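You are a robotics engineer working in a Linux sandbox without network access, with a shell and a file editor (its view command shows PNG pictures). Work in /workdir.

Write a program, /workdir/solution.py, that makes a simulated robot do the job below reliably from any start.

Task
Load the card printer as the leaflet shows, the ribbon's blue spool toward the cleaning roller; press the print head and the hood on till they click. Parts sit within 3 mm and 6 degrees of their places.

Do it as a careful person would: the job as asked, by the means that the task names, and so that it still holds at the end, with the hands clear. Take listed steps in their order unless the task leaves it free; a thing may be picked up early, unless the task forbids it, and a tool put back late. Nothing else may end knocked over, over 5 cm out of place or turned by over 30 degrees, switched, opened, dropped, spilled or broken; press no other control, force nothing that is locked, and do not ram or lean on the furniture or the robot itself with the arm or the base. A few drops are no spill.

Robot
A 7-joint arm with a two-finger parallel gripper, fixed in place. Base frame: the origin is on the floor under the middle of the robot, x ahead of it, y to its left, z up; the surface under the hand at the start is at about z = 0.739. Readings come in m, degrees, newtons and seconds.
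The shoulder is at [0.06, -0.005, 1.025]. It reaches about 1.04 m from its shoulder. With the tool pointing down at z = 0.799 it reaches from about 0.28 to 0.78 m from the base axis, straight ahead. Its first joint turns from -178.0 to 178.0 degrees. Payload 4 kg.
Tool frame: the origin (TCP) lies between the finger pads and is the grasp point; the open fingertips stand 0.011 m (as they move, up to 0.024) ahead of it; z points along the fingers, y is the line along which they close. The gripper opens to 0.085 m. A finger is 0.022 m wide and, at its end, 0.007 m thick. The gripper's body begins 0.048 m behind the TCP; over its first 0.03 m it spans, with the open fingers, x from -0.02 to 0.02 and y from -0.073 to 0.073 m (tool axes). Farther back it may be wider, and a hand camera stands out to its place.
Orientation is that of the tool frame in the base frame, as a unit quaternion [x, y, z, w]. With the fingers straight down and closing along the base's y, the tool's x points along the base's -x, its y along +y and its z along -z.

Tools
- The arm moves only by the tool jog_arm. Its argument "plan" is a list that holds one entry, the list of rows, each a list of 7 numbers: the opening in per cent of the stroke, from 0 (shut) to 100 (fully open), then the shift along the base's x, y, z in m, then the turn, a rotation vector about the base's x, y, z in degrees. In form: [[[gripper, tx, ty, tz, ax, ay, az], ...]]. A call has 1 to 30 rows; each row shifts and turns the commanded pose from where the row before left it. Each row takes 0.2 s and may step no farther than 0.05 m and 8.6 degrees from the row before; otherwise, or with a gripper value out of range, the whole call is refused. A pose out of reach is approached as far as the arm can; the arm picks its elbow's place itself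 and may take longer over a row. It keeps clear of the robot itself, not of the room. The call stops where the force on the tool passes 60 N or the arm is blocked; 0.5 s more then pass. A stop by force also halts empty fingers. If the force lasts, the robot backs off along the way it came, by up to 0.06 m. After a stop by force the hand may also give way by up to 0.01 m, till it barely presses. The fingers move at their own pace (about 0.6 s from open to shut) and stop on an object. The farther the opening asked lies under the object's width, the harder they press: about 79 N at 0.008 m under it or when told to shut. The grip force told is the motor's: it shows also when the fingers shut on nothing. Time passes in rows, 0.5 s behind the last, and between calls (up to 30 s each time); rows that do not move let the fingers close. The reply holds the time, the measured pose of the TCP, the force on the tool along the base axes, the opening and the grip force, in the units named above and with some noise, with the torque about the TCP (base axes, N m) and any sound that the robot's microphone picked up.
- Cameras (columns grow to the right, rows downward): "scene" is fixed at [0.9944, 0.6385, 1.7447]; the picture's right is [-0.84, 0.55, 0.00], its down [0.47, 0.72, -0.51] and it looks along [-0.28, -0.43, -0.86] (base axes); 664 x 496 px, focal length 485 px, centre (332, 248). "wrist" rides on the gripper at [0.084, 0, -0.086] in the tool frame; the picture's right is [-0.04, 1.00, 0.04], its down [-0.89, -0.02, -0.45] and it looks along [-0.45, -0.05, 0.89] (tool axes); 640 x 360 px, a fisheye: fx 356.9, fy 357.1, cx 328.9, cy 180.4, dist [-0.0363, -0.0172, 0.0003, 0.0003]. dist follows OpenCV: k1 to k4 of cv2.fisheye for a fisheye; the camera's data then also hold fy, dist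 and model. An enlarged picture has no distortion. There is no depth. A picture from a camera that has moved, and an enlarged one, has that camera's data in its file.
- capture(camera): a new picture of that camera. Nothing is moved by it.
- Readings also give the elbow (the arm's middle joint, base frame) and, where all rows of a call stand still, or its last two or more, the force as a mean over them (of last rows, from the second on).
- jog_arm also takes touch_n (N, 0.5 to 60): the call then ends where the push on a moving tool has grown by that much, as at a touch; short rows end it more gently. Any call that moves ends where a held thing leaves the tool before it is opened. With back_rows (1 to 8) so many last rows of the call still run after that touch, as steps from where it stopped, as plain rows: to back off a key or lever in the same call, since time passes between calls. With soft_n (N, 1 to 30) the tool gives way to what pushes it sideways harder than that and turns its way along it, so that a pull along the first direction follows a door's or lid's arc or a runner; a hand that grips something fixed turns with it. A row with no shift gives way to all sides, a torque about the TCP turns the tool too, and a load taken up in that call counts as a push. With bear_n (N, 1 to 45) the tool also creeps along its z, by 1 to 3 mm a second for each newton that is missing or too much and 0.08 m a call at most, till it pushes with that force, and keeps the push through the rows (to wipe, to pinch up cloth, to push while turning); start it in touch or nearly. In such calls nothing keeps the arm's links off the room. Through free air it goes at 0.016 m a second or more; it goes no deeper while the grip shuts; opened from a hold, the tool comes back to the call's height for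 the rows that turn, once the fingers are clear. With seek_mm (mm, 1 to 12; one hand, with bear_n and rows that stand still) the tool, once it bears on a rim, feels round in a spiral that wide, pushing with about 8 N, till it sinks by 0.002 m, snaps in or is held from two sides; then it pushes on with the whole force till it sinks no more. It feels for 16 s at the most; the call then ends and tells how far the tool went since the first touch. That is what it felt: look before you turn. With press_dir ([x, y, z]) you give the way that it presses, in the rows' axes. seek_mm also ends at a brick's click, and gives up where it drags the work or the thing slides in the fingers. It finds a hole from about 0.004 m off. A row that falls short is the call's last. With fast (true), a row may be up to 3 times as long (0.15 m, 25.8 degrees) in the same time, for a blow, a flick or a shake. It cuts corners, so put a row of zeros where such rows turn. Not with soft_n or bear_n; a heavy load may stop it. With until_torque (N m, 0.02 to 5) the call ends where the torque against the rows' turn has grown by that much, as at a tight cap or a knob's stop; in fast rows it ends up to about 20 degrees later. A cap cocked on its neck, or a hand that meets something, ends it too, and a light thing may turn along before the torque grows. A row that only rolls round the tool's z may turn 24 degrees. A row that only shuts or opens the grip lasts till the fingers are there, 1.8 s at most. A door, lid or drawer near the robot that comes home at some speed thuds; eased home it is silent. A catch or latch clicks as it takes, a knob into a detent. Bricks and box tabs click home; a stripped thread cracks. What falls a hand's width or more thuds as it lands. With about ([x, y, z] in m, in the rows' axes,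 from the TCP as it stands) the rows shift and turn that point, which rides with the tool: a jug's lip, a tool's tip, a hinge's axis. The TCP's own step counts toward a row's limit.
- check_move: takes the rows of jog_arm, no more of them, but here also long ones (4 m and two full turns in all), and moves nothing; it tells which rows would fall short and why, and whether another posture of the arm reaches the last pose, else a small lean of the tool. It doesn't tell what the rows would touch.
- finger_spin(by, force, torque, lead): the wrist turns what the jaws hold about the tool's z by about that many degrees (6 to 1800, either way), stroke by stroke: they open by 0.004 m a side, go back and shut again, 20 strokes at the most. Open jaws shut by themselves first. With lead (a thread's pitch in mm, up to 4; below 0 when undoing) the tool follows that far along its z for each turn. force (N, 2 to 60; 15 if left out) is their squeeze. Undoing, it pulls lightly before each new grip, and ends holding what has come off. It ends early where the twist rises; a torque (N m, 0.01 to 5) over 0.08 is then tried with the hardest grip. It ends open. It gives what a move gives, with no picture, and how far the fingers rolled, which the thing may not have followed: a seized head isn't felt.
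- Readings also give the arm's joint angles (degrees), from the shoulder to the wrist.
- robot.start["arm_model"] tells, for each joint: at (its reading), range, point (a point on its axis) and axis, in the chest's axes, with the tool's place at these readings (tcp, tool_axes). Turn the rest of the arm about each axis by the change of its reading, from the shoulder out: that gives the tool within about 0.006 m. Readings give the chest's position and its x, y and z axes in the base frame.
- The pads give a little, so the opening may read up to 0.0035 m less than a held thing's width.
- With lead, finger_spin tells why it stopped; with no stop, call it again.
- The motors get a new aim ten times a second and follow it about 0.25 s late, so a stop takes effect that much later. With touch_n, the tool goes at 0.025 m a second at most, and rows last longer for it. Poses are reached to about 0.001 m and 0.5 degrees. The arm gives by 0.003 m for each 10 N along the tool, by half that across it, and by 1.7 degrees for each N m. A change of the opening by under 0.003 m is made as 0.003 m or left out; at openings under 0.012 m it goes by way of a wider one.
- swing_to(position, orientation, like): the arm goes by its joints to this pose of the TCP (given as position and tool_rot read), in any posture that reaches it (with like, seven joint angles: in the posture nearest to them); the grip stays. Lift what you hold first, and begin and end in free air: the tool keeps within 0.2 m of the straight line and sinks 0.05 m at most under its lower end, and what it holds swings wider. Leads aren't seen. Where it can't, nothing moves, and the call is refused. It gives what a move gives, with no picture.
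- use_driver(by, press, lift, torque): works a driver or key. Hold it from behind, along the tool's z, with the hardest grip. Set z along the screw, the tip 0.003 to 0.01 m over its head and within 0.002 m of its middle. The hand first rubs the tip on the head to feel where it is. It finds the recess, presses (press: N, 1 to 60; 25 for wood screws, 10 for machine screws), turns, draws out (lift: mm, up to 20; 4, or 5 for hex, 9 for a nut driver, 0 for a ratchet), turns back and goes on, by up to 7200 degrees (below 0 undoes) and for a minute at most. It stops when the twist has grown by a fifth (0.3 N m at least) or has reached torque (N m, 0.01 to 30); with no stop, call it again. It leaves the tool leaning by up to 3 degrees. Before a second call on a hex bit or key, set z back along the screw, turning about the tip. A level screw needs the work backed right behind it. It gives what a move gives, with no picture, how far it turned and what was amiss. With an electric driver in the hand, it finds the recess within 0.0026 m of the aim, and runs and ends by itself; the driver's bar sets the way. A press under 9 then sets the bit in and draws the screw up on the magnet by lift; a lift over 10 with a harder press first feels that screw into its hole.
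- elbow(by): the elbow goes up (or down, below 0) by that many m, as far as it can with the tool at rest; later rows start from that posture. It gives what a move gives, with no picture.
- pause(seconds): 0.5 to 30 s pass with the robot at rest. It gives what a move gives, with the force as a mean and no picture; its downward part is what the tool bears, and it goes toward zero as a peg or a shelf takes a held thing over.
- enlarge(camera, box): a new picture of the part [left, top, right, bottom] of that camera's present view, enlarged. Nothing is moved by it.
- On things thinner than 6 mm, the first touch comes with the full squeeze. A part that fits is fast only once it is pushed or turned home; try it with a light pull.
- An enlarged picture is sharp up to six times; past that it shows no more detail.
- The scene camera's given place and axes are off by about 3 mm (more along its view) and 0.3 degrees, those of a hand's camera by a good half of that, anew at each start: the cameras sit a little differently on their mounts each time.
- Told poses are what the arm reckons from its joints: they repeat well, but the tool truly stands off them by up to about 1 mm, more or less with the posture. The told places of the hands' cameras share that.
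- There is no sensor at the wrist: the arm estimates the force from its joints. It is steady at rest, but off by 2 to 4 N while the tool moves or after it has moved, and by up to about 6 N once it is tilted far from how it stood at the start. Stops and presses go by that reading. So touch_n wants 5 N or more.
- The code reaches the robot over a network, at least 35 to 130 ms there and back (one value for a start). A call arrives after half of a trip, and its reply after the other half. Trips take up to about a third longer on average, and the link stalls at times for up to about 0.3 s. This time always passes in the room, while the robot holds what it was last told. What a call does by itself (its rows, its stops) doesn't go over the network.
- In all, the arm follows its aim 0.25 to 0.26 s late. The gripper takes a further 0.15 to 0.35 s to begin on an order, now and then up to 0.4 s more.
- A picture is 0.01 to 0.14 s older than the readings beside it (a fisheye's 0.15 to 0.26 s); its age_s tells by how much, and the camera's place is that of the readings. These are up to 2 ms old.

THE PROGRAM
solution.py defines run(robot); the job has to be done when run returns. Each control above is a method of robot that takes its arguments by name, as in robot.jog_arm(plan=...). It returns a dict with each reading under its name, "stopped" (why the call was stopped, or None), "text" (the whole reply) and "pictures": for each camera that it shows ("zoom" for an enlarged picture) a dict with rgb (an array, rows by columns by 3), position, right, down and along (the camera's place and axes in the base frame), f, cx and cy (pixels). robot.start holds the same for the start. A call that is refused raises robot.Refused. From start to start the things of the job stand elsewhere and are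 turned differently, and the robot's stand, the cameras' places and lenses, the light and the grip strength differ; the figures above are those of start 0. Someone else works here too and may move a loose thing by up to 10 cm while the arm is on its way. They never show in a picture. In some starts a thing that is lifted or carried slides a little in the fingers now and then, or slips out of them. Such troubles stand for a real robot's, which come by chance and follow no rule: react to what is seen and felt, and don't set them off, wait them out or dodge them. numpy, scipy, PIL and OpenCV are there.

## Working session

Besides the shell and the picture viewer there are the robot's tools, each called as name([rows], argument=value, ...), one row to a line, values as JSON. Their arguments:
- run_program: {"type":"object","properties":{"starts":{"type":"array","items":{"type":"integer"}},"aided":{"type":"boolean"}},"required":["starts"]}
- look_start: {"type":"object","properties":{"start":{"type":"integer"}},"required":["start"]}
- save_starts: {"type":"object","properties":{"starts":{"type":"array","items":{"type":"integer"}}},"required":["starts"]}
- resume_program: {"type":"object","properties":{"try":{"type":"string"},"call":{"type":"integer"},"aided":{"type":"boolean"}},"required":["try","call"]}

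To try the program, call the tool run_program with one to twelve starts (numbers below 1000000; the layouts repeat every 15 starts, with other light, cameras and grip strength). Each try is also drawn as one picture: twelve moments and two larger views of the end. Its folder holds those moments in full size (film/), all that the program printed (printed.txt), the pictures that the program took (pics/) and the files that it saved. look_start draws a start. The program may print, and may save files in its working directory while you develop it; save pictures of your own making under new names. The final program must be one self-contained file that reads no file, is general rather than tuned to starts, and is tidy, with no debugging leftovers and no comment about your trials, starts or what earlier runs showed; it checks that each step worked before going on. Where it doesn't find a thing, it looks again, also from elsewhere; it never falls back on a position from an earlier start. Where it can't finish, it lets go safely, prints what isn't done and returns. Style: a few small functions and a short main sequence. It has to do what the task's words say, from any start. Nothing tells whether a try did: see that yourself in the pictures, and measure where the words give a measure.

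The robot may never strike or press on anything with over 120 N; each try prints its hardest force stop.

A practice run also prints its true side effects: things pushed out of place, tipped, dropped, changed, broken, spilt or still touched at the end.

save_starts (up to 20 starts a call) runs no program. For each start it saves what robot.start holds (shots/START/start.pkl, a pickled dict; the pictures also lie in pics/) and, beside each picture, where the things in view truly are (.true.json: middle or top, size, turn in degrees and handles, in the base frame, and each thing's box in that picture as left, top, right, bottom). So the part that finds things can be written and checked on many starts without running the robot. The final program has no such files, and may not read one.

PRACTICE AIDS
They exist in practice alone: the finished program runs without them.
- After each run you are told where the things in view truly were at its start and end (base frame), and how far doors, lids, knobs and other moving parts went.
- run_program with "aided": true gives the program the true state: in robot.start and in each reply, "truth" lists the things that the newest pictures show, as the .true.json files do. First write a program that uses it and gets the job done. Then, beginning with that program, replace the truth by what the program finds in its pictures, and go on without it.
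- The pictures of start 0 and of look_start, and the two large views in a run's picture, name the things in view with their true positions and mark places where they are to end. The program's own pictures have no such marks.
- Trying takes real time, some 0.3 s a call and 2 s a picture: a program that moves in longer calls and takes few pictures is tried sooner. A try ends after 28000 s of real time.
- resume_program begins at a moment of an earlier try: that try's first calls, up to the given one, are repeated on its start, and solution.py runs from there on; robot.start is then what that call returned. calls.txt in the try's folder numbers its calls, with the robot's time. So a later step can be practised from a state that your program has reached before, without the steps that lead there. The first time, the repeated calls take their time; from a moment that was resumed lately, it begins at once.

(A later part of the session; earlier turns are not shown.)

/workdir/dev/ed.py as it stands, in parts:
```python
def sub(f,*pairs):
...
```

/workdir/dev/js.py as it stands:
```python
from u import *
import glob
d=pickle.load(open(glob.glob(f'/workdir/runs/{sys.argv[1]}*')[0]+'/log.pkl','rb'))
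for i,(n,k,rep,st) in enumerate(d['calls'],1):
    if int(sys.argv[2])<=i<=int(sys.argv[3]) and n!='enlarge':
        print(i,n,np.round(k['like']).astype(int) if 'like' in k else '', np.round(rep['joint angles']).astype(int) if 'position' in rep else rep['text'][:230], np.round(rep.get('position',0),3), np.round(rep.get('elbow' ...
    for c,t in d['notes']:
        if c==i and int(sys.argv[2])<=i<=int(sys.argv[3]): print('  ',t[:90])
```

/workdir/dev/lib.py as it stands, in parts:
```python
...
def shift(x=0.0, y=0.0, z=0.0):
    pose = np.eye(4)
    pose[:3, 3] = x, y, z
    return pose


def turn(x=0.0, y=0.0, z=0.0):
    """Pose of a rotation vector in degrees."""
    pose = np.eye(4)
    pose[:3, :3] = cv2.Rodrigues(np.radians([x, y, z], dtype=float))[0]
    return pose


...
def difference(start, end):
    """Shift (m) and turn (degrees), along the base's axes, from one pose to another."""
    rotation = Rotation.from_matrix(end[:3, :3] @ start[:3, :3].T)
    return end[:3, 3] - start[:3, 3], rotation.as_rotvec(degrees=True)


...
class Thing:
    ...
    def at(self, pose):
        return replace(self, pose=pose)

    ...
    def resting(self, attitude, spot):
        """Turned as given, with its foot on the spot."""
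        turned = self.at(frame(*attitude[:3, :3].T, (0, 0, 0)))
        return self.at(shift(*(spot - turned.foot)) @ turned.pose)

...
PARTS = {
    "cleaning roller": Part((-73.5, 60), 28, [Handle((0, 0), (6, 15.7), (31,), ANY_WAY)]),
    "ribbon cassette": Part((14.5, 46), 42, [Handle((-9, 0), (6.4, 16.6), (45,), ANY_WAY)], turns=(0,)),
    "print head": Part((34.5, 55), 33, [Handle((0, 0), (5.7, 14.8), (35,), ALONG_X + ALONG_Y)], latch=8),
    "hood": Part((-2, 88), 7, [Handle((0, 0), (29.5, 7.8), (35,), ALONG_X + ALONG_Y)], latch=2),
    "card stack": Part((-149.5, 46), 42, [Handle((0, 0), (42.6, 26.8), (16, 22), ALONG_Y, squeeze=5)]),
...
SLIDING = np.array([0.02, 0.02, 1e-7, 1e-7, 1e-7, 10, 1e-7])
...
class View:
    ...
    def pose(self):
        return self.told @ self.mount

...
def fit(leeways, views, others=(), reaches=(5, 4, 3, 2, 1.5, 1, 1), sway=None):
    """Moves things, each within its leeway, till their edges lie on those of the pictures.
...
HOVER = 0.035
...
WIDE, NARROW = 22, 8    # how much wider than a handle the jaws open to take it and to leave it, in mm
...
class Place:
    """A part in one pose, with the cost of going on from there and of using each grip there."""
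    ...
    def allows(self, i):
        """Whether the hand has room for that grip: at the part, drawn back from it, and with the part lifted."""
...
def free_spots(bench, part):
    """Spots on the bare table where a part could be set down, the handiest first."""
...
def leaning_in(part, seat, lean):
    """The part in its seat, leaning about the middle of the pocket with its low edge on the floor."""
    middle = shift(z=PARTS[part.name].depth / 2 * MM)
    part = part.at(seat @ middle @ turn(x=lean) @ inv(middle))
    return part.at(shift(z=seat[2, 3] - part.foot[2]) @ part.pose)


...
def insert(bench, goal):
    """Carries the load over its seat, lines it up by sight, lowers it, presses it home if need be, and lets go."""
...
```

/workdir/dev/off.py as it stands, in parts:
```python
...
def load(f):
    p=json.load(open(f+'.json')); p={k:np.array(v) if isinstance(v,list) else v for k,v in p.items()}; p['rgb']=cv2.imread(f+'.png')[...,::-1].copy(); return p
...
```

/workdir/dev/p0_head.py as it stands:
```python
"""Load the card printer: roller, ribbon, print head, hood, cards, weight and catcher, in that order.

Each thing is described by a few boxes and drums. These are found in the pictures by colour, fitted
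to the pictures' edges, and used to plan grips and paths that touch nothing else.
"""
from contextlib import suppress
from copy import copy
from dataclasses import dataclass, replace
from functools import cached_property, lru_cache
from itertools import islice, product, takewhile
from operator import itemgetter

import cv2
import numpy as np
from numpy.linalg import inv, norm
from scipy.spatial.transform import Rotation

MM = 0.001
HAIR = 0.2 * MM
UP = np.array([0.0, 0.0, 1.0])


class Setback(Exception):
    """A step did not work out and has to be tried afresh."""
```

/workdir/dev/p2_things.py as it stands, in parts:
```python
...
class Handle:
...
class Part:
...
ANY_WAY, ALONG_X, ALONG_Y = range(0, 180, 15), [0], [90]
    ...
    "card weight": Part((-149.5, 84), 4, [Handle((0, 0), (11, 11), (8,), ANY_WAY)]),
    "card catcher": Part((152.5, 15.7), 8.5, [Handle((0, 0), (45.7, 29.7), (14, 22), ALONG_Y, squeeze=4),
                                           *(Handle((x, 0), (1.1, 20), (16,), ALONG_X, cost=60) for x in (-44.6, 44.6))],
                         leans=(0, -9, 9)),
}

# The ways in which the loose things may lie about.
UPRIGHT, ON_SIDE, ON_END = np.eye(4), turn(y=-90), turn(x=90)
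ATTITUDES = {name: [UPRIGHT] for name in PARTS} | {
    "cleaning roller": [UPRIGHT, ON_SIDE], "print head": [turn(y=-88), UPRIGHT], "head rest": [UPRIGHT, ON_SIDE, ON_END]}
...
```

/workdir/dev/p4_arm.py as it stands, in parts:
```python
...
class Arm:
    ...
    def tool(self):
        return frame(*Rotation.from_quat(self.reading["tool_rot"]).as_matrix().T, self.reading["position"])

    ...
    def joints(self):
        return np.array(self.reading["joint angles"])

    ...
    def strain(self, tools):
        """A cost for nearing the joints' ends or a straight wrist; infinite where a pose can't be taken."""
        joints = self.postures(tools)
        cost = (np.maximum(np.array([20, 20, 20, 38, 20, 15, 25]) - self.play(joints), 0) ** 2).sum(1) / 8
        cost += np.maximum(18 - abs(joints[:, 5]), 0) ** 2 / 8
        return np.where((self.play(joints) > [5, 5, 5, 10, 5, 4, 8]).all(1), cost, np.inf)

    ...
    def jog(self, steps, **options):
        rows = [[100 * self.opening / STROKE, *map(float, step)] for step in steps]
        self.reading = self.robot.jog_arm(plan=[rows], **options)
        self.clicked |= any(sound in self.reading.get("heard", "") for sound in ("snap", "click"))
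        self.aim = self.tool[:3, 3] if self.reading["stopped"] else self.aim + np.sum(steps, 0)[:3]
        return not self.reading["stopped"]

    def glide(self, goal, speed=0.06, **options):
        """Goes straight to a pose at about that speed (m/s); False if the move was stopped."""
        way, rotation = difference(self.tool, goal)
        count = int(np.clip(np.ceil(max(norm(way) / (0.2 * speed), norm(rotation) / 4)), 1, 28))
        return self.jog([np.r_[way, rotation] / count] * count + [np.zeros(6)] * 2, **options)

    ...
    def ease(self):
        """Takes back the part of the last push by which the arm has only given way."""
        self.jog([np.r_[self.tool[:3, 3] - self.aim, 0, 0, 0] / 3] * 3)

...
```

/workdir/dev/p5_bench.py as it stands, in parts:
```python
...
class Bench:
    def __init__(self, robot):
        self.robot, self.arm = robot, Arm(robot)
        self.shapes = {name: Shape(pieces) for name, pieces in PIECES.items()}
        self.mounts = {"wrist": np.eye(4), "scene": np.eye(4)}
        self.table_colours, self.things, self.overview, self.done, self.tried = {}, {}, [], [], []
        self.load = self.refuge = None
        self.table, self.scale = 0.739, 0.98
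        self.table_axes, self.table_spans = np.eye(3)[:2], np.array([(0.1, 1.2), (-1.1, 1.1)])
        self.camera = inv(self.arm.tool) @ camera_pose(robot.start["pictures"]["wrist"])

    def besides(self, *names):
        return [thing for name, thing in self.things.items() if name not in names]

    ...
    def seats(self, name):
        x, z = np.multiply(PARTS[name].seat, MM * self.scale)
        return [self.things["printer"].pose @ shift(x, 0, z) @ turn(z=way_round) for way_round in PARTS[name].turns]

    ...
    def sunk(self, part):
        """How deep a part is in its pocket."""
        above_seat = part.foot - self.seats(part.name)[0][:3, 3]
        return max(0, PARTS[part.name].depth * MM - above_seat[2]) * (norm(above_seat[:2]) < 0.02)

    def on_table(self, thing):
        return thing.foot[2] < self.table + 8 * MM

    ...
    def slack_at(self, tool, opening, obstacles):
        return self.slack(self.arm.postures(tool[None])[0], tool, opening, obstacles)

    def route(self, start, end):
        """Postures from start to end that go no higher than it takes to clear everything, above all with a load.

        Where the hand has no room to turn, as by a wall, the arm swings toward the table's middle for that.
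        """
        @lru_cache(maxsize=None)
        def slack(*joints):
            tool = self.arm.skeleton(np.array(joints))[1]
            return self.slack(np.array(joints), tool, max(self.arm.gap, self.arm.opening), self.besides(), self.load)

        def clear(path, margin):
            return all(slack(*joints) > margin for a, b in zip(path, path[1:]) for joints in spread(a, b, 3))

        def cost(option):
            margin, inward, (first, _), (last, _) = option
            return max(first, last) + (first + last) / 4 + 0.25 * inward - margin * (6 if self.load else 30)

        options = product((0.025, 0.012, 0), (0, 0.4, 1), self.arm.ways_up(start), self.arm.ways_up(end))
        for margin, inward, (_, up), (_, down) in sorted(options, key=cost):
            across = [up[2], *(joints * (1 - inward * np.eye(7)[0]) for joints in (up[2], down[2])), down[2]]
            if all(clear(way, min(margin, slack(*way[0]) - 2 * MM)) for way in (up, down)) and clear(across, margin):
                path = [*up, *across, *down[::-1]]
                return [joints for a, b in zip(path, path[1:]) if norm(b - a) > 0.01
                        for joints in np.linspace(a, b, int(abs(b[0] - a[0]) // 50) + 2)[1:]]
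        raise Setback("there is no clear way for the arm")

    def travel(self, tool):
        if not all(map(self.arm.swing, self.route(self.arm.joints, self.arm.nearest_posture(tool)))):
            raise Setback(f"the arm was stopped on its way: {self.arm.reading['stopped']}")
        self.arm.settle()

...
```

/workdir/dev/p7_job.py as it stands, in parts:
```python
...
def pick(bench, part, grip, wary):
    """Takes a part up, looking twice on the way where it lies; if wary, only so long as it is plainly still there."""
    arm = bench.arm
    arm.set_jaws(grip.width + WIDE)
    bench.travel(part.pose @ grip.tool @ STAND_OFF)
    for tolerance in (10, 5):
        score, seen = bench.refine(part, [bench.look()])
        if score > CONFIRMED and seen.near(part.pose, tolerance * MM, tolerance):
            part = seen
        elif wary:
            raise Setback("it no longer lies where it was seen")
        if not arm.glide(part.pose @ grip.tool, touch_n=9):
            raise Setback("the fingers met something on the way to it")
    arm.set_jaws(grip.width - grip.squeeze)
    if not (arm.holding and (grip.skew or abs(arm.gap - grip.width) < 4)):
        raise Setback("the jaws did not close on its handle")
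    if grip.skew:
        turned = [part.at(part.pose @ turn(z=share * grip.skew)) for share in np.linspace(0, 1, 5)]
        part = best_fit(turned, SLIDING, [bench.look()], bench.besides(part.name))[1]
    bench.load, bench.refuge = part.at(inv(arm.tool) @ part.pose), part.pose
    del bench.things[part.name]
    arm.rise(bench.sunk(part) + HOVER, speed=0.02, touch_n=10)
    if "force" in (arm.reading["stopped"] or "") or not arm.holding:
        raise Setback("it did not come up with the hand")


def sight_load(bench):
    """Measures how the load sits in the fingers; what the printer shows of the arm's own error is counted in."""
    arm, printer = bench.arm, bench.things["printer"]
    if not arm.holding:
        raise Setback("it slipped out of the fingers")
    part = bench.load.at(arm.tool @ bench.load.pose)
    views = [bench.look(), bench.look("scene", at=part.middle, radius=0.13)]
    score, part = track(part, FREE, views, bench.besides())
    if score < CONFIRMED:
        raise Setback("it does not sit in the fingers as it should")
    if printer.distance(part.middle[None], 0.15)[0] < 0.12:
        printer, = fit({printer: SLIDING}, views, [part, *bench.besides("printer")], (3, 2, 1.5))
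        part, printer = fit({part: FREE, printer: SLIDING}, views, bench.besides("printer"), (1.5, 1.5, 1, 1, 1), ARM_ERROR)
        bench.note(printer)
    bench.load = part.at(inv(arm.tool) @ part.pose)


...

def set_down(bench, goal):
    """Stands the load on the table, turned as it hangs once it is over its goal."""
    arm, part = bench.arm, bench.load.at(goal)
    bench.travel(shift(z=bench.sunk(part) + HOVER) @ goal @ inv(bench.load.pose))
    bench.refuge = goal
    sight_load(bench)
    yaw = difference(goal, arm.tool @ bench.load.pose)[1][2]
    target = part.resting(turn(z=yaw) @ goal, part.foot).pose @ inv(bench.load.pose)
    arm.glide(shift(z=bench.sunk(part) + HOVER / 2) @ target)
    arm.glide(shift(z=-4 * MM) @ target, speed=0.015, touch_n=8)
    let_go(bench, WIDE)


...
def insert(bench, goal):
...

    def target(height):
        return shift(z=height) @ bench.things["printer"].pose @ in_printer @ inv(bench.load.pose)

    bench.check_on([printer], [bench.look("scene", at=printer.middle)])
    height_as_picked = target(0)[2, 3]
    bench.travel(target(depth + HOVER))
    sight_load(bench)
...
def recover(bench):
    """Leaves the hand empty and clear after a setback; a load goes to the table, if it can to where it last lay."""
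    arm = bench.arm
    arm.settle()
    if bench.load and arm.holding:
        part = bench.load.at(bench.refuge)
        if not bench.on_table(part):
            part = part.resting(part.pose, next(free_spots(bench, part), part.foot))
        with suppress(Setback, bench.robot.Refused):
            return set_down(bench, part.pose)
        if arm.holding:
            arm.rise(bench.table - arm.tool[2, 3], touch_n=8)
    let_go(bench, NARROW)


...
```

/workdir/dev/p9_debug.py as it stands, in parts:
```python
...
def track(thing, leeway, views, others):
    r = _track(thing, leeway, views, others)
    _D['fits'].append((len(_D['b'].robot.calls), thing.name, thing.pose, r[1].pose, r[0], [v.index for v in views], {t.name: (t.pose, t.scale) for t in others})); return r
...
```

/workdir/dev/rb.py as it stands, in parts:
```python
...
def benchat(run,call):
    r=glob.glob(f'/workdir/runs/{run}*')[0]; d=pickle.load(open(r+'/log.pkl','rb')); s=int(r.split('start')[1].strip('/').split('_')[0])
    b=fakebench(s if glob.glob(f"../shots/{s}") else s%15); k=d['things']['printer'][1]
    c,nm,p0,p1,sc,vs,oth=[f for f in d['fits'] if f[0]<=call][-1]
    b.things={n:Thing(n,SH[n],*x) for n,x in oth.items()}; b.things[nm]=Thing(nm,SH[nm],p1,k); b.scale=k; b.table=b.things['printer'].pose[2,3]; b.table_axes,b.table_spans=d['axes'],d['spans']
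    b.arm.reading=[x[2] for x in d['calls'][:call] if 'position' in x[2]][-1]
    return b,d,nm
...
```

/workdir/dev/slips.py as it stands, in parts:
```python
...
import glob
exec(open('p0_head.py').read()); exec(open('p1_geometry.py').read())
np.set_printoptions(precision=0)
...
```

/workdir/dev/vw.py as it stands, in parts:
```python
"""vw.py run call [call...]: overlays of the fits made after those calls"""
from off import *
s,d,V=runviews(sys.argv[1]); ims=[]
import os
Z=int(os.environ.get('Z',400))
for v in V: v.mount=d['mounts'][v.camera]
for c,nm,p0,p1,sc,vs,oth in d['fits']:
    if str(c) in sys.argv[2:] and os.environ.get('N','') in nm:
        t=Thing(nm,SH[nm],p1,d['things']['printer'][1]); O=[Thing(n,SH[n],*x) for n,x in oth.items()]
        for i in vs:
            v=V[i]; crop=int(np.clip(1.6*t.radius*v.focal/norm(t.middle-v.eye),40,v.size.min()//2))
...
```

```bash
cd /workdir/dev; export OMP_NUM_THREADS=1; python3 tr.py 033_start55 | grep -v "^   fit" | cut -c1-190 | tail -50; python3 - <<'E'
import pickle,re
d=pickle.load(open('/workdir/runs/033_start55/log.pkl','rb'))
last=None
for i,c in enumerate(d['calls'],1):
    for m in re.findall(r'.*leant.*',c[2]['text']): print(i,m,c[3][:3])
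    T=c[2].get('truth') or []
    for t in (T['things'] if isinstance(T,dict) else T):
        if t['name']=='card printer' and (t['centre'],t['yaw'])!=last: last=(t['centre'],t['yaw']); print(i,last)
E
```

```text
   44 PLAN cleaning roller w12 c10 tilt 0>0 goal [0.67 0.2 0.8 ]
   76 PLAN ribbon cassette w36 c121 tilt 60>60 goal [ 0.74 -0.04 0.74]
   105 PLAN ribbon cassette w13 c11 tilt 10>10 goal [0.7 0.28 0.78]
114 glide<rise [0.0 0.0 35.0] g1 [736.6 -46.9 842.4] F[-1.6 1.5 -0.1] gap0.0/34 stopped in row 11: the held thing left the tool; the command
   126 PLAN ribbon cassette w34 c15 tilt 6>5 goal [0.7 0.28 0.78]
   162 PLAN print head w30 c26 tilt 7>5 goal [ 0.7 -0.03 0.74]
   187 PLAN print head w30 c34 tilt 30>60 goal [ 0.68 -0.04 0.74]
201 swing<travel<set_down   REFUSED it found no way there; nothing moved
   220 PLAN print head w30 c18 tilt 10>10 goal [0.71 0.3 0.79]
244 glide<lower [-0.2 0.1 -40.6] g18 [713.8 298.2 859.2] F[0.0 -1.4 -0.3] gap30.8/42 stopped in row 16: the force on the tool changed by as much 
249 glide<press [-0.3 0.1 -3.0] g18 [713.9 297.9 852.3] F[-1.0 0.3 5.5] gap30.8/42  heard: snap
   258 PLAN hood w60 c11 tilt 5>5 goal [0.7 0.26 0.83]
280 glide<lower [-0.1 0.3 -15.2] g48 [694.7 265.1 882.8] F[-4.0 -4.5 8.7] gap61.2/42  heard: snap
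   289 PLAN card stack w55 c8 tilt 0>0 goal [0.63 0.13 0.78]
298 glide<rise [0.0 0.0 35.0] g50 [642.4 -138.1 806.6] F[-0.9 -1.2 1.5] gap48.8/0 stopped in row 9: the held thing left the tool; the commande
   310 PLAN card stack w55 c8 tilt 0>0 goal [0.63 0.13 0.78]
   346 PLAN card weight w22 c28 tilt 35>35 goal [0.63 0.13 0.82]
   382 PLAN card catcher w61 c51 tilt 25>26 goal [0.77 0.41 0.76]
463 feel_round<lower [0.0 0.0 0.0] g57 [744.2 430.5 798.6] F[1.7 0.4 1.6] gap61.6/20 stopped in row 3: it sank and bears again, or is held from t
474 glide<lower [0.1 0.1 -17.3] g57 [775.6 438.6 797.0] F[0.0 -2.1 0.5] gap61.6/20 stopped in row 8: the force on the tool changed by as much a
482 swing<travel<set_down   REFUSED it found no way there; nothing moved
484 swing<<genexpr><swing   REFUSED it found no way there; nothing moved
493 glide<set_down [0.0 0.2 -21.2] g57 [523.2 265.4 770.6] F[-1.5 -2.5 2.2] gap61.6/21 stopped in row 9: the force on the tool changed by as much a
   506 PLAN card catcher w61 c51 tilt 25>26 goal [0.76 0.41 0.76]
   523 PLAN card catcher w61 c51 tilt 25>26 goal [0.76 0.41 0.76]
   597 PLAN card catcher w61 c161 tilt 29>60 goal [0.5 0.47 0.78]
610 swing<travel<set_down   REFUSED it found no way there; nothing moved
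   629 PLAN card catcher w61 c46 tilt 20>70 goal [0.54 0.56 0.74]
642 swing<travel<set_down   REFUSED it found no way there; nothing moved
644 swing<<genexpr><swing   REFUSED it found no way there; nothing moved
656 swing<travel<look_down_on  [542.2 469.9 896.7] F[-1.0 -2.3 -1.3] gap83.6/0  heard: pop
   675 PLAN card catcher w61 c159 tilt 39>50 goal [0.5 0.47 0.78]
   707 PLAN card catcher w61 c37 tilt 20>70 goal [0.52 0.46 0.74]
   757 PLAN card catcher w2 c71 tilt 45>45 goal [0.74 0.39 0.75]
1 ([0.699, 0.266, 0.783], 64.0)
280 ([0.699, 0.267, 0.783], 64.0)
335 ([0.699, 0.266, 0.783], 64.0)
336 ([0.699, 0.267, 0.783], 64.0)
407 ([0.699, 0.266, 0.783], 64.0)
420 ([0.689, 0.25, 0.783], 65.0)
462 ([0.68, 0.247, 0.783], 67.0)
652 the forearm leant on something, up to 53 N ['jog', 'glide', 'set_down']
652 ([0.686, 0.247, 0.783], 66.0)
653 the forearm leant on something, up to 33 N ['jog', 'ease', 'let_go']
655 the forearm leant on something, up to 15 N ['jog', 'glide', 'let_go']
656 the forearm leant on something, up to 12 N ['swing', 'travel', 'look_down_on']
683 ([0.69, 0.24, 0.783], 70.0)
```

```bash
cd /workdir/dev; export OMP_NUM_THREADS=1; python3 tr.py 033_start55 382 480 | cut -c1-150; python3 vw.py 033_start55 404 408 450 472
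```

```text
   fit card catcher [106, 107] 0.64 [0.7 0.5 -0.0] [-0.0 0.0 -0.2]
   382 PLAN card catcher w61 c51 tilt 25>26 goal [0.77 0.41 0.76]
383 settle<set_jaws [0.0 0.0 0.0] g83 [475.8 250.8 943.8] F[-1.4 -1.2 -1.7] gap82.8/0 
384 swing<travel<pick  [524.9 251.4 862.5] F[-0.7 -0.8 -0.2] gap82.8/0 
385 swing<travel<pick  [513.1 247.9 826.6] F[-0.5 -2.4 0.2] gap82.8/0 
386 settle<travel [0.0 0.0 0.0] g83 [513.0 247.9 826.7] F[-0.5 -2.4 0.2] gap82.8/0 
   fit card catcher [108] 0.62 [-0.4 1.2 0.0] [-0.0 0.0 0.6]
388 glide<pick [11.8 22.0 -54.5] g83 [524.5 269.9 772.1] F[-1.0 -2.0 0.2] gap82.8/0 
   fit card catcher [109] 0.55 [0.4 -0.5 0.0] [-0.0 0.0 0.0]
390 glide<pick [0.7 -0.5 0.1] g83 [525.4 268.8 772.3] F[-0.1 -3.1 -0.8] gap82.8/0 
391 settle<set_jaws [0.0 0.0 0.0] g57 [525.4 268.7 772.4] F[-1.2 -2.8 -0.8] gap61.6/21 
392 glide<rise [0.0 0.0 35.0] g57 [525.4 268.8 807.6] F[-1.3 -1.7 -2.4] gap61.6/21 
394 swing<travel<insert  [525.9 269.0 907.9] F[-0.4 0.0 -0.2] gap61.2/20 
395 swing<travel<insert  [532.8 272.1 1096.7] F[-1.7 -0.4 1.6] gap61.2/20 
396 swing<travel<insert  [786.3 448.2 895.1] F[-1.2 -1.6 -0.9] gap61.2/20 
397 swing<travel<insert  [777.4 443.0 840.6] F[-2.4 -1.0 1.5] gap61.2/20 
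398 settle<travel [0.0 0.0 0.0] g57 [776.2 442.6 836.7] F[-3.1 -3.0 0.8] gap61.2/20 
   fit card catcher [111, 112] 0.59 [3.6 3.9 -7.6] [9.5 -4.6 2.3]
   400 SIGHT in hand [ 1.31 -0.03 9.93] [-0.02 11.34 -0.08] printer [ 0.57 -0.16] 0.16
401 glide<insert [1.9 2.1 -4.3] g57 [775.6 443.4 835.0] F[-2.9 -0.6 0.0] gap61.2/20 
402 glide<insert [2.5 1.3 -27.6] g57 [775.4 443.1 833.7] F[0.0 -1.8 -1.5] gap61.2/20 
   fit card catcher [113, 114] 0.56 [-0.2 -0.3 0.7] [-0.2 0.1 0.1]
   404 SIGHT in hand [-0.02 -0.13 -0.49] [ 0.08 -0.25 -0.14] printer [-0.5 0.73] -0.60
405 glide<line_up [4.3 1.3 -27.6] g57 [774.2 442.1 827.9] F[-0.9 -0.3 1.4] gap61.2/21 
406 glide<line_up [5.5 2.3 -21.8] g57 [773.2 441.3 823.7] F[-0.7 -1.0 0.6] gap61.2/20 
407 glide<line_up [6.5 3.1 -17.6] g57 [770.4 442.1 815.7] F[-0.5 3.9 0.4] gap61.2/20 
408 glide<line_up [9.3 2.3 -9.6] g57 [769.3 442.4 813.2] F[2.9 5.8 1.7] gap61.2/20 
409 glide<lower [10.4 2.0 -23.6] g57 [769.1 442.4 810.2] F[0.7 5.9 4.4] gap61.2/20 
410 glide<press [-0.4 -0.0 -2.5] g57 [769.0 442.4 808.0] F[1.8 6.1 0.9] gap61.2/21 
411 glide<press [-0.1 0.0 -3.0] g57 [768.5 442.5 807.2] F[4.2 5.9 0.9] gap61.2/20 
412 glide<press [0.2 -0.0 -3.0] g57 [768.5 442.5 806.9] F[4.4 6.5 3.3] gap61.2/20 
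413 glide<press [0.2 0.1 -2.9] g57 [768.3 442.2 804.6] F[5.1 7.3 5.2] gap61.2/20 
414 glide<press [0.4 0.3 -2.2] g57 [769.1 441.7 801.8] F[0.2 3.6 6.7] gap61.2/20 
415 glide<press [-0.3 -0.2 -1.6] g57 [769.2 441.6 801.8] F[-0.1 3.7 8.6] gap61.2/20 
416 glide<press [-0.4 -0.4 -1.5] g57 [769.2 441.6 801.7] F[-1.6 2.2 10.3] gap61.2/20 
417 glide<press [-0.6 -0.5 -1.5] g57 [769.2 441.5 801.7] F[-1.1 3.4 10.9] gap61.2/20 
418 glide<press [-0.5 -0.4 -1.5] g57 [769.2 441.5 801.7] F[1.1 4.0 11.0] gap61.2/21 
419 glide<press [-0.3 -0.3 -1.5] g57 [769.4 441.4 801.6] F[-2.1 1.9 14.0] gap61.2/20 
420 ease<goes_home [-45.7 -14.6 118.4] g57 [724.2 423.6 906.0] F[3.8 4.7 0.6] gap61.2/21 
421 feel_round<lower [0.0 0.0 0.0] g57 [725.3 429.5 877.0] F[4.2 4.2 1.0] gap61.2/20 
422 glide<press [0.1 -0.3 -3.0] g57 [725.0 429.7 873.8] F[3.5 4.3 0.0] gap61.2/21 
423 glide<press [0.1 -0.3 -3.0] g57 [725.3 430.0 872.2] F[2.6 3.5 3.3] gap61.2/21 
424 glide<press [-0.0 -0.4 -2.8] g57 [725.1 430.0 871.7] F[5.5 6.2 5.2] gap61.2/21 
425 glide<press [0.4 0.0 -2.1] g57 [725.2 429.8 870.6] F[4.9 5.3 6.3] gap61.2/20 
426 glide<press [0.3 -0.1 -1.8] g57 [725.1 429.5 868.1] F[2.1 6.7 5.2] gap61.2/20 
427 glide<press [-0.1 0.1 -2.1] g57 [725.0 429.7 867.4] F[0.8 6.6 8.6] gap61.2/21 
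428 glide<press [-0.4 0.1 -1.5] g57 [725.1 429.8 866.9] F[1.4 6.9 9.0] gap61.2/21 
429 glide<press [-0.3 0.2 -1.5] g57 [725.5 429.8 865.8] F[3.0 5.8 9.3] gap61.2/20 
430 glide<press [0.0 -0.0 -1.5] g57 [725.9 430.2 864.5] F[3.7 4.4 8.2] gap61.2/20 
431 glide<press [0.2 -0.2 -1.5] g57 [726.0 430.3 863.5] F[4.0 4.7 8.5] gap61.2/20 
432 glide<press [0.2 -0.2 -1.5] g57 [726.4 430.2 862.2] F[2.2 4.6 7.7] gap61.2/20 
433 glide<press [-0.1 -0.2 -1.5] g57 [726.5 430.4 860.9] F[4.6 8.3 8.0] gap61.2/21 
434 glide<press [0.3 0.4 -1.5] g57 [726.8 430.7 858.6] F[3.9 7.7 9.5] gap61.2/20 
435 glide<press [0.2 0.3 -1.5] g57 [726.8 430.8 858.2] F[5.6 7.6 9.0] gap61.2/21 
436 glide<press [0.5 0.3 -1.5] g57 [727.6 430.9 855.9] F[5.5 5.9 7.6] gap61.2/20 
437 glide<press [0.4 0.0 -1.5] g57 [727.6 431.0 854.4] F[5.9 6.4 8.4] gap61.2/20 
438 glide<press [0.5 0.0 -1.5] g57 [727.9 431.2 853.1] F[6.2 7.4 8.9] gap61.6/20 
439 glide<press [0.5 0.2 -1.5] g57 [728.1 431.0 851.4] F[7.0 6.9 8.2] gap61.6/21 
440 glide<press [0.7 0.2 -1.5] g57 [728.5 431.1 848.9] F[6.0 6.4 8.0] gap61.6/20 
441 glide<press [0.6 0.1 -1.5] g57 [728.7 430.8 847.4] F[4.7 6.2 8.8] gap61.6/21 
442 glide<press [0.3 0.0 -1.5] g57 [728.7 430.8 845.9] F[5.2 5.6 8.4] gap61.6/21 
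443 glide<press [0.4 -0.1 -1.5] g57 [728.9 430.6 844.2] F[4.5 4.9 6.5] gap61.6/21 
444 glide<press [0.3 -0.2 -1.7] g57 [729.3 430.5 842.2] F[4.1 3.5 5.5] gap61.6/21 
445 glide<press [0.2 -0.4 -2.0] g57 [729.7 430.2 839.4] F[5.7 6.1 6.7] gap61.6/21 
446 glide<press [0.5 0.1 -1.6] g57 [729.8 429.8 837.8] F[2.3 5.4 7.9] gap61.6/21 
447 glide<press [-0.1 -0.1 -1.5] g57 [730.0 429.5 835.8] F[1.3 5.0 7.9] gap61.6/21 
448 glide<press [-0.2 -0.2 -1.5] g57 [730.2 429.1 834.2] F[3.6 4.6 6.8] gap61.6/20 
449 glide<press [0.1 -0.2 -1.6] g57 [730.5 428.7 832.3] F[3.7 3.2 7.2] gap61.6/21 
450 glide<press [0.1 -0.4 -1.5] g57 [730.7 427.8 829.8] F[3.6 2.6 6.5] gap61.6/20 
451 glide<press [0.2 -0.5 -1.7] g57 [730.7 427.7 828.5] F[3.9 3.0 6.8] gap61.6/20 
452 ease<goes_home [-0.5 -0.1 3.8] g57 [730.5 427.7 828.6] F[6.0 2.0 3.1] gap61.6/20 
453 glide<insert [49.2 16.7 -21.5] g57 [738.8 427.1 826.3] F[-2.8 -2.0 4.4] gap61.6/21 
   fit card catcher [115, 116] 0.31 [-2.7 -2.2 17.2] [-21.0 6.1 -2.9]
   455 SIGHT in hand [ 0.12 1.26 -18.21] [ -3.16 -22.63 -1.46] printer [ 1.34 -1.7 ] 1.05
456 glide<line_up [37.2 10.6 -21.9] g57 [778.3 440.6 800.7] F[-1.3 -0.7 0.5] gap61.6/21 
457 glide<line_up [-2.3 -2.9 3.7] g57 [776.3 437.6 804.8] F[-2.2 -2.0 0.3] gap61.6/21 
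458 glide<lower [-0.3 0.1 -16.9] g57 [777.1 437.6 796.4] F[-2.5 -2.6 7.9] gap61.6/21 
459 glide<press [-0.1 -0.2 -1.5] g57 [777.1 437.7 796.4] F[-2.9 -2.9 8.8] gap61.6/20 
460 glide<press [-0.2 -0.2 -1.5] g57 [777.2 437.7 796.4] F[-3.0 -1.8 10.1] gap61.6/21 
461 glide<press [-0.2 -0.1 -1.5] g57 [777.2 437.8 796.4] F[-2.8 -2.6 11.1] gap61.6/21 
462 ease<goes_home [-36.7 -13.8 28.9] g57 [739.7 427.7 814.4] F[4.0 5.3 3.1] gap61.6/21 
463 feel_round<lower [0.0 0.0 0.0] g57 [744.2 430.5 798.6] F[1.7 0.4 1.6] gap61.6/20 stopped in row 3: it sank and bears again, or is held from t
464 glide<press [0.4 0.5 -1.5] g57 [744.4 431.1 798.4] F[-2.2 -2.2 1.7] gap61.6/20 
465 glide<press [-0.1 -0.1 -2.9] g57 [744.6 431.1 798.3] F[-1.6 -3.0 6.7] gap61.6/21 
466 glide<press [-0.0 -0.0 -1.5] g57 [744.8 431.3 798.3] F[-4.3 -2.0 8.5] gap61.6/20 
467 glide<press [-0.4 -0.2 -1.5] g57 [744.7 431.5 798.4] F[-0.5 -0.8 7.8] gap61.6/21 
468 glide<press [-0.1 -0.1 -1.5] g57 [744.9 431.6 798.3] F[-0.7 -1.4 9.5] gap61.6/21 
469 ease<goes_home [0.8 1.0 9.0] g57 [744.4 432.0 798.5] F[-1.7 -1.4 1.4] gap61.6/20 
470 glide<insert [31.6 5.7 6.9] g57 [776.3 437.6 804.6] F[-0.1 -3.6 -1.5] gap61.6/20 
   fit card catcher [117, 118] 0.51 [-1.5 -1.3 6.4] [-2.6 3.6 -1.1]
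   472 SIGHT in hand [ 2.66 -0.31 -5.88] [ 1.48 -3.41 1.91] printer [ 1.66 -0.48] 0.67
473 glide<line_up [-1.7 0.5 -4.6] g57 [774.5 438.0 800.8] F[-0.7 -3.3 -0.2] gap61.6/20 
474 glide<lower [0.1 0.1 -17.3] g57 [775.6 438.6 797.0] F[0.0 -2.1 0.5] gap61.6/20 stopped in row 8: the force on the tool changed by as much a
475 ease<goes_home [0.0 0.0 0.0] g57 [775.4 438.9 797.0] F[0.0 -2.0 0.2] gap61.6/20 
476 feel_round<lower [0.0 0.0 0.0] g57 [775.6 434.6 797.5] F[0.9 -2.8 7.7] gap61.6/20 
477 glide<press [-0.0 0.0 -1.5] g57 [775.5 434.8 797.5] F[-0.5 -3.8 9.6] gap61.6/21 
478 glide<press [0.1 -0.4 -1.5] g57 [775.6 435.0 797.5] F[-0.5 -3.7 10.8] gap61.6/20 
479 ease<goes_home [-0.1 0.8 5.3] g57 [775.6 435.1 797.4] F[0.1 -3.3 5.6] gap61.6/20 
480 settle<recover [0.0 0.0 0.0] g57 [775.5 435.3 797.4] F[-0.1 -3.2 5.5] gap61.6/20 
```

View /tmp/a.png

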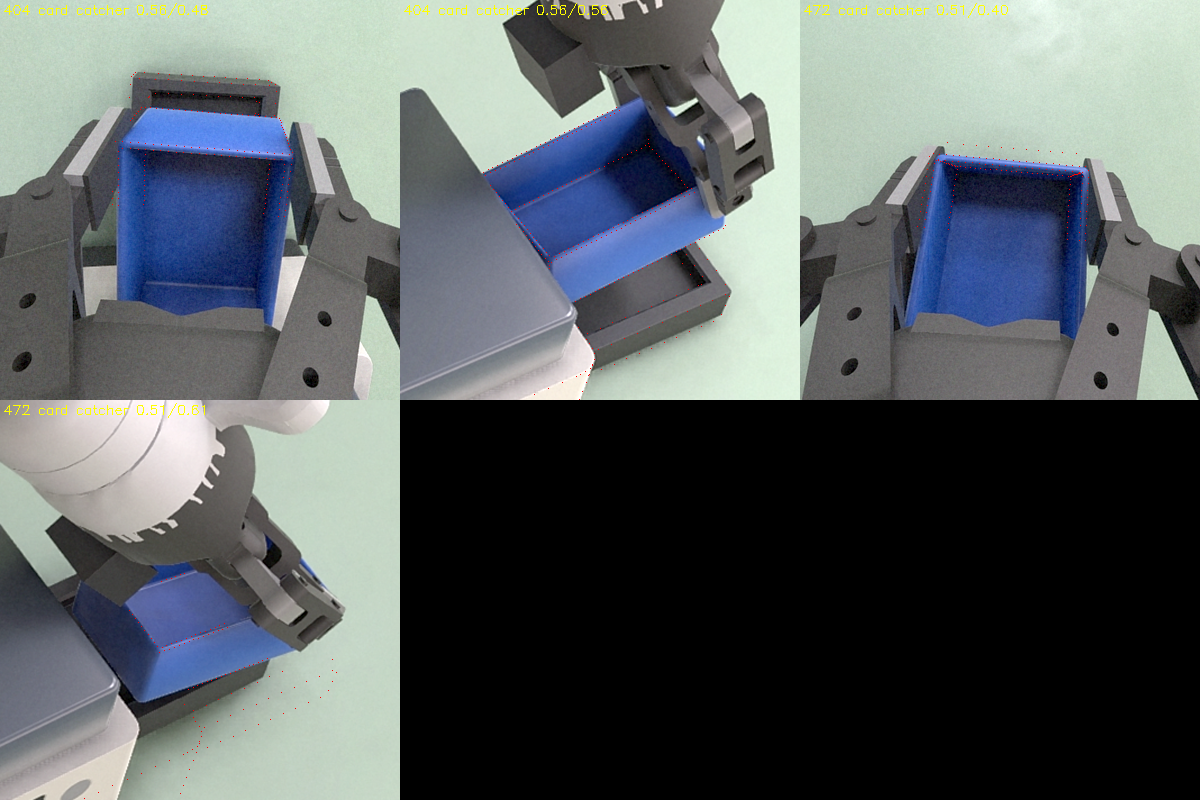

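```bash
cd /workdir/dev; export OMP_NUM_THREADS=1; python3 - <<'E'
import pickle,re,glob,collections
d=pickle.load(open('/workdir/runs/033_start55/log.pkl','rb'))
print(d['calls'][401][2]['text']); print([k for k in d['calls'][401][2]])
print(d['calls'][473][2]['text'][-400:])
C=collections.Counter()
for r in sorted(glob.glob('/workdir/runs/0[23]*/log.pkl')):
    d=pickle.load(open(r,'rb')); o=[]
    for i,c in enumerate(d['calls'],1):
        if 'short' in c[2]['text'] or 'reach' in c[2]['text']: o.append((i,c[3][2] if len(c)>3 else '',round(c[2]['joint angles'][3]) if 'joint angles' in c[2] else None))
    if o: print(r[14:26],o[:6],len(o))
E
python3 js.py 033_start55 395 409; python3 js.py 033_start55 636 657
```

```text
t: 817.3
position: [0.7754, 0.4431, 0.8337]
tool_rot: [0.824, 0.534, 0.187, -0.018]
wrist_force: [0.0, -1.8, -1.5]
torque: [0.47, -0.23, 0.07]
finger_gap: 0.0612
gripper_force: 20.5
joint angles: [30.7, 81.6, 4.8, 1.7, -7.8, 75.3, 35.6]
elbow: [0.4209, 0.2081, 1.085]
out of reach, approached as far as the arm can: row 1 (row 1: joint 4 at its end (1 is at the shoulder); short by 0.007 m and 2.0 degrees)
joints allow a turn about the tool's z of: [210.0, -140.0]
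chest position: [0.0001, 0.0001, 1.0249]
chest axes: [[1.0, 0.0, 0.0], [0.0, 1.0, 0.0], [0.0, 0.0, 1.0]]
['stopped', 'text', 't', 'position', 'tool_rot', 'wrist_force', 'torque', 'finger_gap', 'gripper_force', 'joint angles', 'elbow', 'out of reach, approached as far as the arm can', "joints allow a turn about the tool's z of", 'chest position', 'chest axes', 'truth']
oint angles: [22.4, 67.6, -4.0, 52.1, -37.0, 30.4, 73.4]
elbow: [0.4219, 0.1432, 1.186]
joints allow a turn about the tool's z of: [260.0, -150.0]
chest position: [0.0001, 0.0001, 1.0249]
chest axes: [[1.0, 0.0, 0.0], [0.0, 1.0, 0.0], [0.0, 0.0, 1.0]]
stopped in row 8: the force on the tool changed by as much as was asked; the commanded pose now lies on the row's line, as far along as the tool got
029_start46/ [(691, 'swing', 100)] 1
029_start47/ [(5, 'rise', 56)] 1
033_start55/ [(401, 'insert', 5), (402, 'insert', 2), (405, 'line_up', 5), (406, 'line_up', 3), (409, 'lower', 2), (421, 'lower', 3)] 7
395 swing_to [ 21   8   0 104 -30  32  63] [ 20   8  -2 104 -29  32  62] [0.533 0.272 1.097] [0.11 0.01 1.44] 
396 swing_to [29 67  0 28 -9 56 41] [29 67 -1 29 -8 55 41] [0.786 0.448 0.895] [0.4  0.18 1.19] 
397 swing_to [29 71  0 28 -9 56 41] [29 71 -1 28 -8 56 41] [0.777 0.443 0.841] [0.41 0.19 1.16] 
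398 jog_arm  [29 71 -1 28 -8 56 41] [0.776 0.443 0.837] [0.41 0.19 1.16] 
   SIGHT in hand [ 1.31 -0.03  9.93] [-0.02 11.34 -0.08] printer [ 0.57 -0.16] 0.16
401 jog_arm  [30 80  3  5 -6 73 36] [0.776 0.443 0.835] [0.42 0.21 1.1 ] 
402 jog_arm  [31 82  5  2 -8 75 36] [0.775 0.443 0.834] [0.42 0.21 1.08] 
   SIGHT in hand [-0.02 -0.13 -0.49] [ 0.08 -0.25 -0.14] printer [-0.5   0.73] -0.60
405 jog_arm  [31 81  5  5 -8 74 35] [0.774 0.442 0.828] [0.42 0.21 1.09] 
406 jog_arm  [ 31  82   8   3 -10  75  35] [0.773 0.441 0.824] [0.42 0.21 1.08] 
407 jog_arm  [ 32  83  19   2 -20  76  34] [0.77  0.442 0.816] [0.42 0.22 1.08] 
408 jog_arm  [ 32  83  23   2 -24  76  35] [0.769 0.442 0.813] [0.42 0.21 1.07] 
409 jog_arm  [ 32  83  25   2 -26  76  34] [0.769 0.442 0.81 ] [0.42 0.22 1.07] 
637 jog_arm  [ 35  68   0  35 -18  86 -61] [0.538 0.45  0.819] [0.38 0.22 1.18] 
638 jog_arm  [ 35  68   0  35 -18  87 -61] [0.538 0.45  0.819] [0.38 0.22 1.18] 
639 jog_arm  [ 35  67   0  32 -18  91 -62] [0.537 0.449 0.854] [0.38 0.22 1.19] 
640 swing_to [ 34  54   0  49 -18  86 -60] [ 34  54   0  50 -18  86 -60] [0.501 0.415 0.904] [0.35 0.19 1.27] 
641 swing_to [ 34  44   0  49 -18  86 -60] [ 34  45   0  49 -18  87 -61] [0.511 0.423 1.01 ] [0.31 0.16 1.32] 
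642 swing_to [ 26  52   0  86  77 -60 -29] REFUSED it found no way there; nothing moved 0 0 
643 swing_to [ 30  48   0  67  30  13 -45] [ 30  48   1  67  27  13 -43] [0.807 0.393 0.982] [0.34 0.15 1.3 ] 
644 swing_to [ 26  52   0  86  77 -60 -29] REFUSED it found no way there; nothing moved 0 0 
645 swing_to [ 28  50   0  76  52 -23 -36] [ 28  50   0  76  53 -23 -37] [0.765 0.482 0.996] [0.35 0.15 1.29] 
646 swing_to [ 26  52   0  86  77 -60 -29] [ 24  52  -2  86  78 -58 -29] [0.568 0.538 0.976] [0.36 0.13 1.28] 
647 swing_to [ 26  66   0  86  77 -60 -29] [ 25  66  -2  86  78 -59 -28] [0.539 0.524 0.811] [0.41 0.16 1.2 ] 
648 jog_arm  [ 25  66  -2  86  78 -59 -28] [0.539 0.524 0.811] [0.41 0.16 1.2 ] 
   SIGHT in hand [-4.98  0.12 -5.83] [ 1.46 -9.29 -0.35] printer [0. 0.] 0.00
651 jog_arm  [ 22  74  -5  83  74 -66 -20] [0.539 0.524 0.791] [0.44 0.14 1.14] 
652 jog_arm  [ 21  76  -6  81  74 -67 -19] [0.543 0.528 0.784] [0.44 0.14 1.13] 
653 jog_arm  [ 22  76  -6  81  75 -66 -21] [0.543 0.528 0.785] [0.44 0.14 1.13] 
654 jog_arm  [ 22  76  -6  81  75 -66 -21] [0.543 0.528 0.785] [0.44 0.14 1.13] 
655 jog_arm  [ 17  73  -3  87  78 -71 -19] [0.542 0.469 0.796] [0.45 0.11 1.15] 
656 swing_to [ 19  60   0  93  78 -72 -27] [ 20  60   1  92  78 -72 -27] [0.542 0.47  0.897] [0.4  0.12 1.24] 
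657 swing_to [ 19  56   0  93  78 -72 -27] [ 18  56  -1  92  79 -71 -27] [0.549 0.472 0.94 ] [0.39 0.1  1.26] 
```

```bash
cd /workdir/dev; export OMP_NUM_THREADS=1; python3 - <<'E'
import pickle,re,glob
for r in ('023_start25','026_start40','032_start910','033_start55'):
    d=pickle.load(open(f'/workdir/runs/{r}/log.pkl','rb')); on=False; k=0
    for c,t in d['notes']:
        if 'PLAN' in t: on='catcher' in t; k=0
        k+=1
        if on and k<3: print(r,c,re.sub(' +',' ',t)[:70])
E
cat > /tmp/q.py <<'E'
import sys; sys.path.insert(0,'/workdir/dev')
from rb import *
b,d,nm=benchat('033_start55',382); p=b.things[nm]; st=Place(b,p,WIDE)
R=[]
for seat in b.seats(nm):
  for lean in PARTS[nm].leans:
    P=Place(b,leaning_in(p,seat,lean),NARROW,0,exact=True)
    for i,g in enumerate(P.grips):
        if np.isfinite(P.efforts[i]) and g.cost<120 and P.allows(i):
            T=P.part.pose@g.tool
            R.append((round(g.cost+P.efforts[i]+20*abs(lean)),lean,round(g.width),round(g.cost),round(P.efforts[i]),round(np.degrees(np.arccos(-T[2,2]))),round(P.joints[i,3]),(g.tool[:3,3]*1e3).round().tolist(),bool(np.isfinite(st.efforts[i]) and st.allows(i))))
R.sort(); print(len(R))
for r in R[:24:2]: print(r)
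print([r for r in R if r[2]<10][:6]); print([r for r in R if r[2]>10 and r[3]<36][:6])
E
python3 /tmp/q.py
```

```text
026_start40 328 PLAN card catcher w61 c51 tilt 25>26 goal [0.77 0.41 0.76]
026_start40 346 SIGHT in hand [ 0.5 0.72 -0.74] [ 0.75 -1.85 0.4 ] printer [-0.11 0.11
032_start910 341 PLAN card catcher w61 c51 tilt 25>26 goal [0.77 0.41 0.76]
032_start910 359 SIGHT in hand [-0.44 0.24 1.74] [-1.29 0.11 -1.32] printer [-0.08 -0.1
033_start55 382 PLAN card catcher w61 c51 tilt 25>26 goal [0.77 0.41 0.76]
033_start55 400 SIGHT in hand [ 1.31 -0.03 9.93] [-0.02 11.34 -0.08] printer [ 0.57 -0
033_start55 506 PLAN card catcher w61 c51 tilt 25>26 goal [0.76 0.41 0.76]
033_start55 523 PLAN card catcher w61 c51 tilt 25>26 goal [0.76 0.41 0.76]
033_start55 540 SIGHT in hand [-0.13 -0.78 -0.25] [-0.09 -0.07 0.74] printer [0.32 0.7
033_start55 597 PLAN card catcher w61 c161 tilt 29>60 goal [0.5 0.47 0.78]
033_start55 616 SIGHT in hand [ 0.41 0.54 -1.99] [ 1.79 -0.44 -0.21] printer [0. 0.] 0
033_start55 629 PLAN card catcher w61 c46 tilt 20>70 goal [0.54 0.56 0.74]
033_start55 650 SIGHT in hand [-4.98 0.12 -5.83] [ 1.46 -9.29 -0.35] printer [0. 0.] 0
033_start55 675 PLAN card catcher w61 c159 tilt 39>50 goal [0.5 0.47 0.78]
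033_start55 692 SIGHT in hand [-0.09 0.97 1. ] [0.16 0.79 1.23] printer [0. 0.] 0.00
033_start55 707 PLAN card catcher w61 c37 tilt 20>70 goal [0.52 0.46 0.74]
033_start55 724 SIGHT in hand [ 0.81 0.39 -0.4 ] [-0.69 0.88 -0.24] printer [0. 0.] 0.
033_start55 757 PLAN card catcher w2 c71 tilt 45>45 goal [0.74 0.39 0.75]
033_start55 773 SIGHT in hand [1.04 1.6 1.05] [-0.05 0.23 -0.35] printer [ 5.66 -1.97]
8
(272, -9, 61, 51, 41, 26, 30, [39.0, 0.0, 36.0], True)
(283, -9, 61, 63, 40, 26, 30, [39.0, 0.0, 44.0], True)
(297, -9, 61, 42, 74, 22, 19, [31.0, 0.0, 36.0], True)
(306, -9, 61, 51, 75, 22, 20, [31.0, 0.0, 44.0], True)
[]
[]
```

```bash
cd /workdir/dev; export OMP_NUM_THREADS=1; grep -c can_bring p7_job.py; python3 - <<'E'
from ed import sub
sub('p0_head.py','import islice,','import chain, islice,')
sub('p4_arm.py','''        self.aim = self.tool[:3, 3] if self.reading["stopped"] else self.aim + np.sum(steps, 0)[:3]
        return not self.reading["stopped"]
''','''        through = not (self.reading["stopped"] or "out of reach" in self.reading["text"])
        self.aim = self.aim + np.sum(steps, 0)[:3] if through else self.tool[:3, 3]
        return through
''','''(m/s); False if the move was stopped."""''','''(m/s); False if the move was stopped or fell short."""''',
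'np.r_[self.tool[:3, 3] - self.aim, 0, 0, 0] / 3','np.r_[np.clip(self.tool[:3, 3] - self.aim, -0.02, 0.02), 0, 0, 0] / 3')
sub('p5_bench.py','self.load = self.refuge = None','self.load = self.as_picked = self.refuge = None',
'''    def route(self''','''    def can_bring(self, goal):
        """Whether the arm has the reach and the room to bring the load to a pose, as it now sits in the fingers."""
        tool = goal @ inv(self.load.pose)
        return (np.isfinite(self.arm.strain(np.array([tool, shift(z=HOVER) @ tool]))).all()
                and self.slack_at(tool, self.arm.gap, self.besides()) > -4 * MM)

    def route(self''')
sub('p7_job.py','''    bench.load, bench.refuge = part.at(inv(arm.tool) @ part.pose), part.pose
''','''    bench.load = bench.as_picked = part.at(inv(arm.tool) @ part.pose)
    bench.refuge = part.pose
''',
'''printer, = fit({printer: SLIDING}, views, [part, *bench.besides("printer")], (3, 2, 1.5))''','''printer = track(printer, SLIDING, views, [part, *bench.besides("printer")])[1]''',
('def set_down','    arm.glide(shift(z=bench.sunk(part) + HOVER / 2)'),'''def landing(bench, part):
    """The tool's pose that stands the load at this place; one that has swung too far to be righted there lands askew."""
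    if not bench.can_bring(part.pose):
        part = part.resting(part.pose @ inv(bench.as_picked.pose) @ bench.load.pose, part.foot)
    return part.pose @ inv(bench.load.pose)


def set_down(bench, goal):
    """Stands the load on the table, turned as it hangs once it is over its goal."""
    arm, part = bench.arm, bench.load.at(goal)
    bench.travel(shift(z=bench.sunk(part) + HOVER) @ landing(bench, part))
    bench.refuge = goal
    sight_load(bench)
    yaw = difference(goal, arm.tool @ bench.load.pose)[1][2]
    target = landing(bench, part.resting(turn(z=yaw) @ goal, part.foot))
''',
'''    def target(height):
        return shift(z=height) @ bench.things["printer"].pose @ in_printer @ inv(bench.load.pose)
''','''    def target(height):
        seat = bench.things["printer"].pose @ in_printer
        if not bench.can_bring(seat):
            raise Setback("it sits too far askew in the fingers to be seated")
        return shift(z=height) @ seat @ inv(bench.load.pose)
''',
'''        if not bench.on_table(part):
            part = part.resting(part.pose, next(free_spots(bench, part), part.foot))
        with suppress(Setback, bench.robot.Refused):
            return set_down(bench, part.pose)
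''','''        places = chain([part], (part.resting(part.pose, spot) for spot in free_spots(bench, part)))
        goals = (place.pose for place in places if bench.on_table(place) and bench.can_bring(place.pose))
        with suppress(Setback, bench.robot.Refused):
            return set_down(bench, next(goals, part.pose))
''')
sub('p2_things.py',('    "card catcher": Part((152.5','}\n\n# The ways'),'''    "card catcher": Part((152.5, 15.7), 8.5, [
        Handle((0, 0), (45.7, 29.7), (14, 22), ALONG_Y, squeeze=4),
        *(Handle((x, 0), (1.1, 20), (16,), ALONG_X, cost=60) for x in (-44.6, 44.6)),
        *(Handle((0, y), (30, 1.1), (16,), ALONG_Y, cost=60) for y in (-28.6, 28.6))], leans=(0, -9, 9)),
''')
E
./build.sh; python3 /tmp/q.py; cat mc.py
```

```text
0
1535 ../solution.py
10
(272, -9, 61, 51, 41, 26, 30, [39.0, 0.0, 36.0], True)
(283, -9, 61, 63, 40, 26, 30, [39.0, 0.0, 44.0], True)
(297, -9, 61, 42, 74, 22, 19, [31.0, 0.0, 36.0], True)
(306, -9, 61, 51, 75, 22, 20, [31.0, 0.0, 44.0], True)
(349, -9, 2, 98, 71, 17, 19, [24.0, 29.0, 42.0], False)
[(349, -9, 2, 98, 71, 17, 19, [24.0, 29.0, 42.0], False), (349, 9, 2, 98, 71, 17, 19, [-24.0, -29.0, 42.0], True)]
[]
"""Monte Carlo: mc.py move|tumble seed count [part substring]"""
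from feas import *
mode,seed,count=sys.argv[1],int(sys.argv[2]),int(sys.argv[3]); rng=np.random.default_rng(seed); names=[n for n in PARTS if len(sys.argv)<5 or any(a in n for a in sys.argv[4:])]
B={}; fails=0; T=[]
for trial in range(count):
    l=int(rng.integers(15)); n=names[rng.integers(len(names))]
    if l not in B: B[l]=fakebench(l); B[l].orig=dict(B[l].things)
    b=B[l]; b.things=dict(b.orig)
    for m in PARTS:
        if m==n: break
        b.things[m]=b.things[m].at(b.seats(m)[0])
    p=b.things[n]
    while True:
        a=rng.uniform(0,360); q=p.at(shift(*turn(z=a)[:3,0]*rng.uniform(.06,.1))@p.pose); att=''
        if mode=='tumble':
            att=['x90','y90','x180'][rng.integers(3)]; q=q.resting(turn(z=rng.uniform(0,360))@turn(**{att[0]:int(att[1:])}),q.foot)
        if b.inside(q.outward(q.shape.corners)).min()>.01 and min(o.distance(q.outward(q.shape.skin)).min() for o in b.besides(n))>.008: break
    b.things[n]=q; o=''; t0=time.time(); ok=False
    for k in range(4):
        p=b.things[n]
        try: g,goal=plan(b,p)
        except Setback as e: break
        tl=lambda T: f"{np.degrees(np.arccos(min(1,-(T@g.tool)[2,2]))):.0f}"
        o+=f" | w{g.width:.0f} c{g.cost:.0f}{'SKEW'*bool(g.skew)} {tl(p.pose)}>{tl(goal)}"; b.things[n]=p.at(goal)
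        if norm(goal[:3,3]-b.seats(n)[0][:3,3])<.012: ok=True; break
    T.append(time.time()-t0); fails+=not ok
    near=min((float(x.distance(q.outward(q.shape.skin)).min()),x.name) for x in b.besides(n))
    if not ok or T[-1]>40 or mode=='tumble' or any(int(c[1:4])>=150 for c in o.split() if c[0]=='c' and c[1:4].isdigit()): print('ok  ' if ok else 'FAIL',l,n,att,q.middle[:2].round(2),f'r{norm(q.middle[:2]):.2f} end{b.inside(q.middle)[1]:.2f} {near[1][-7:]} {near[0]:.2f}',o,f'{T[-1]:.0f}s',flush=True)
print('fails',fails,'of',count,'mean time',np.mean(T).round(1))
```

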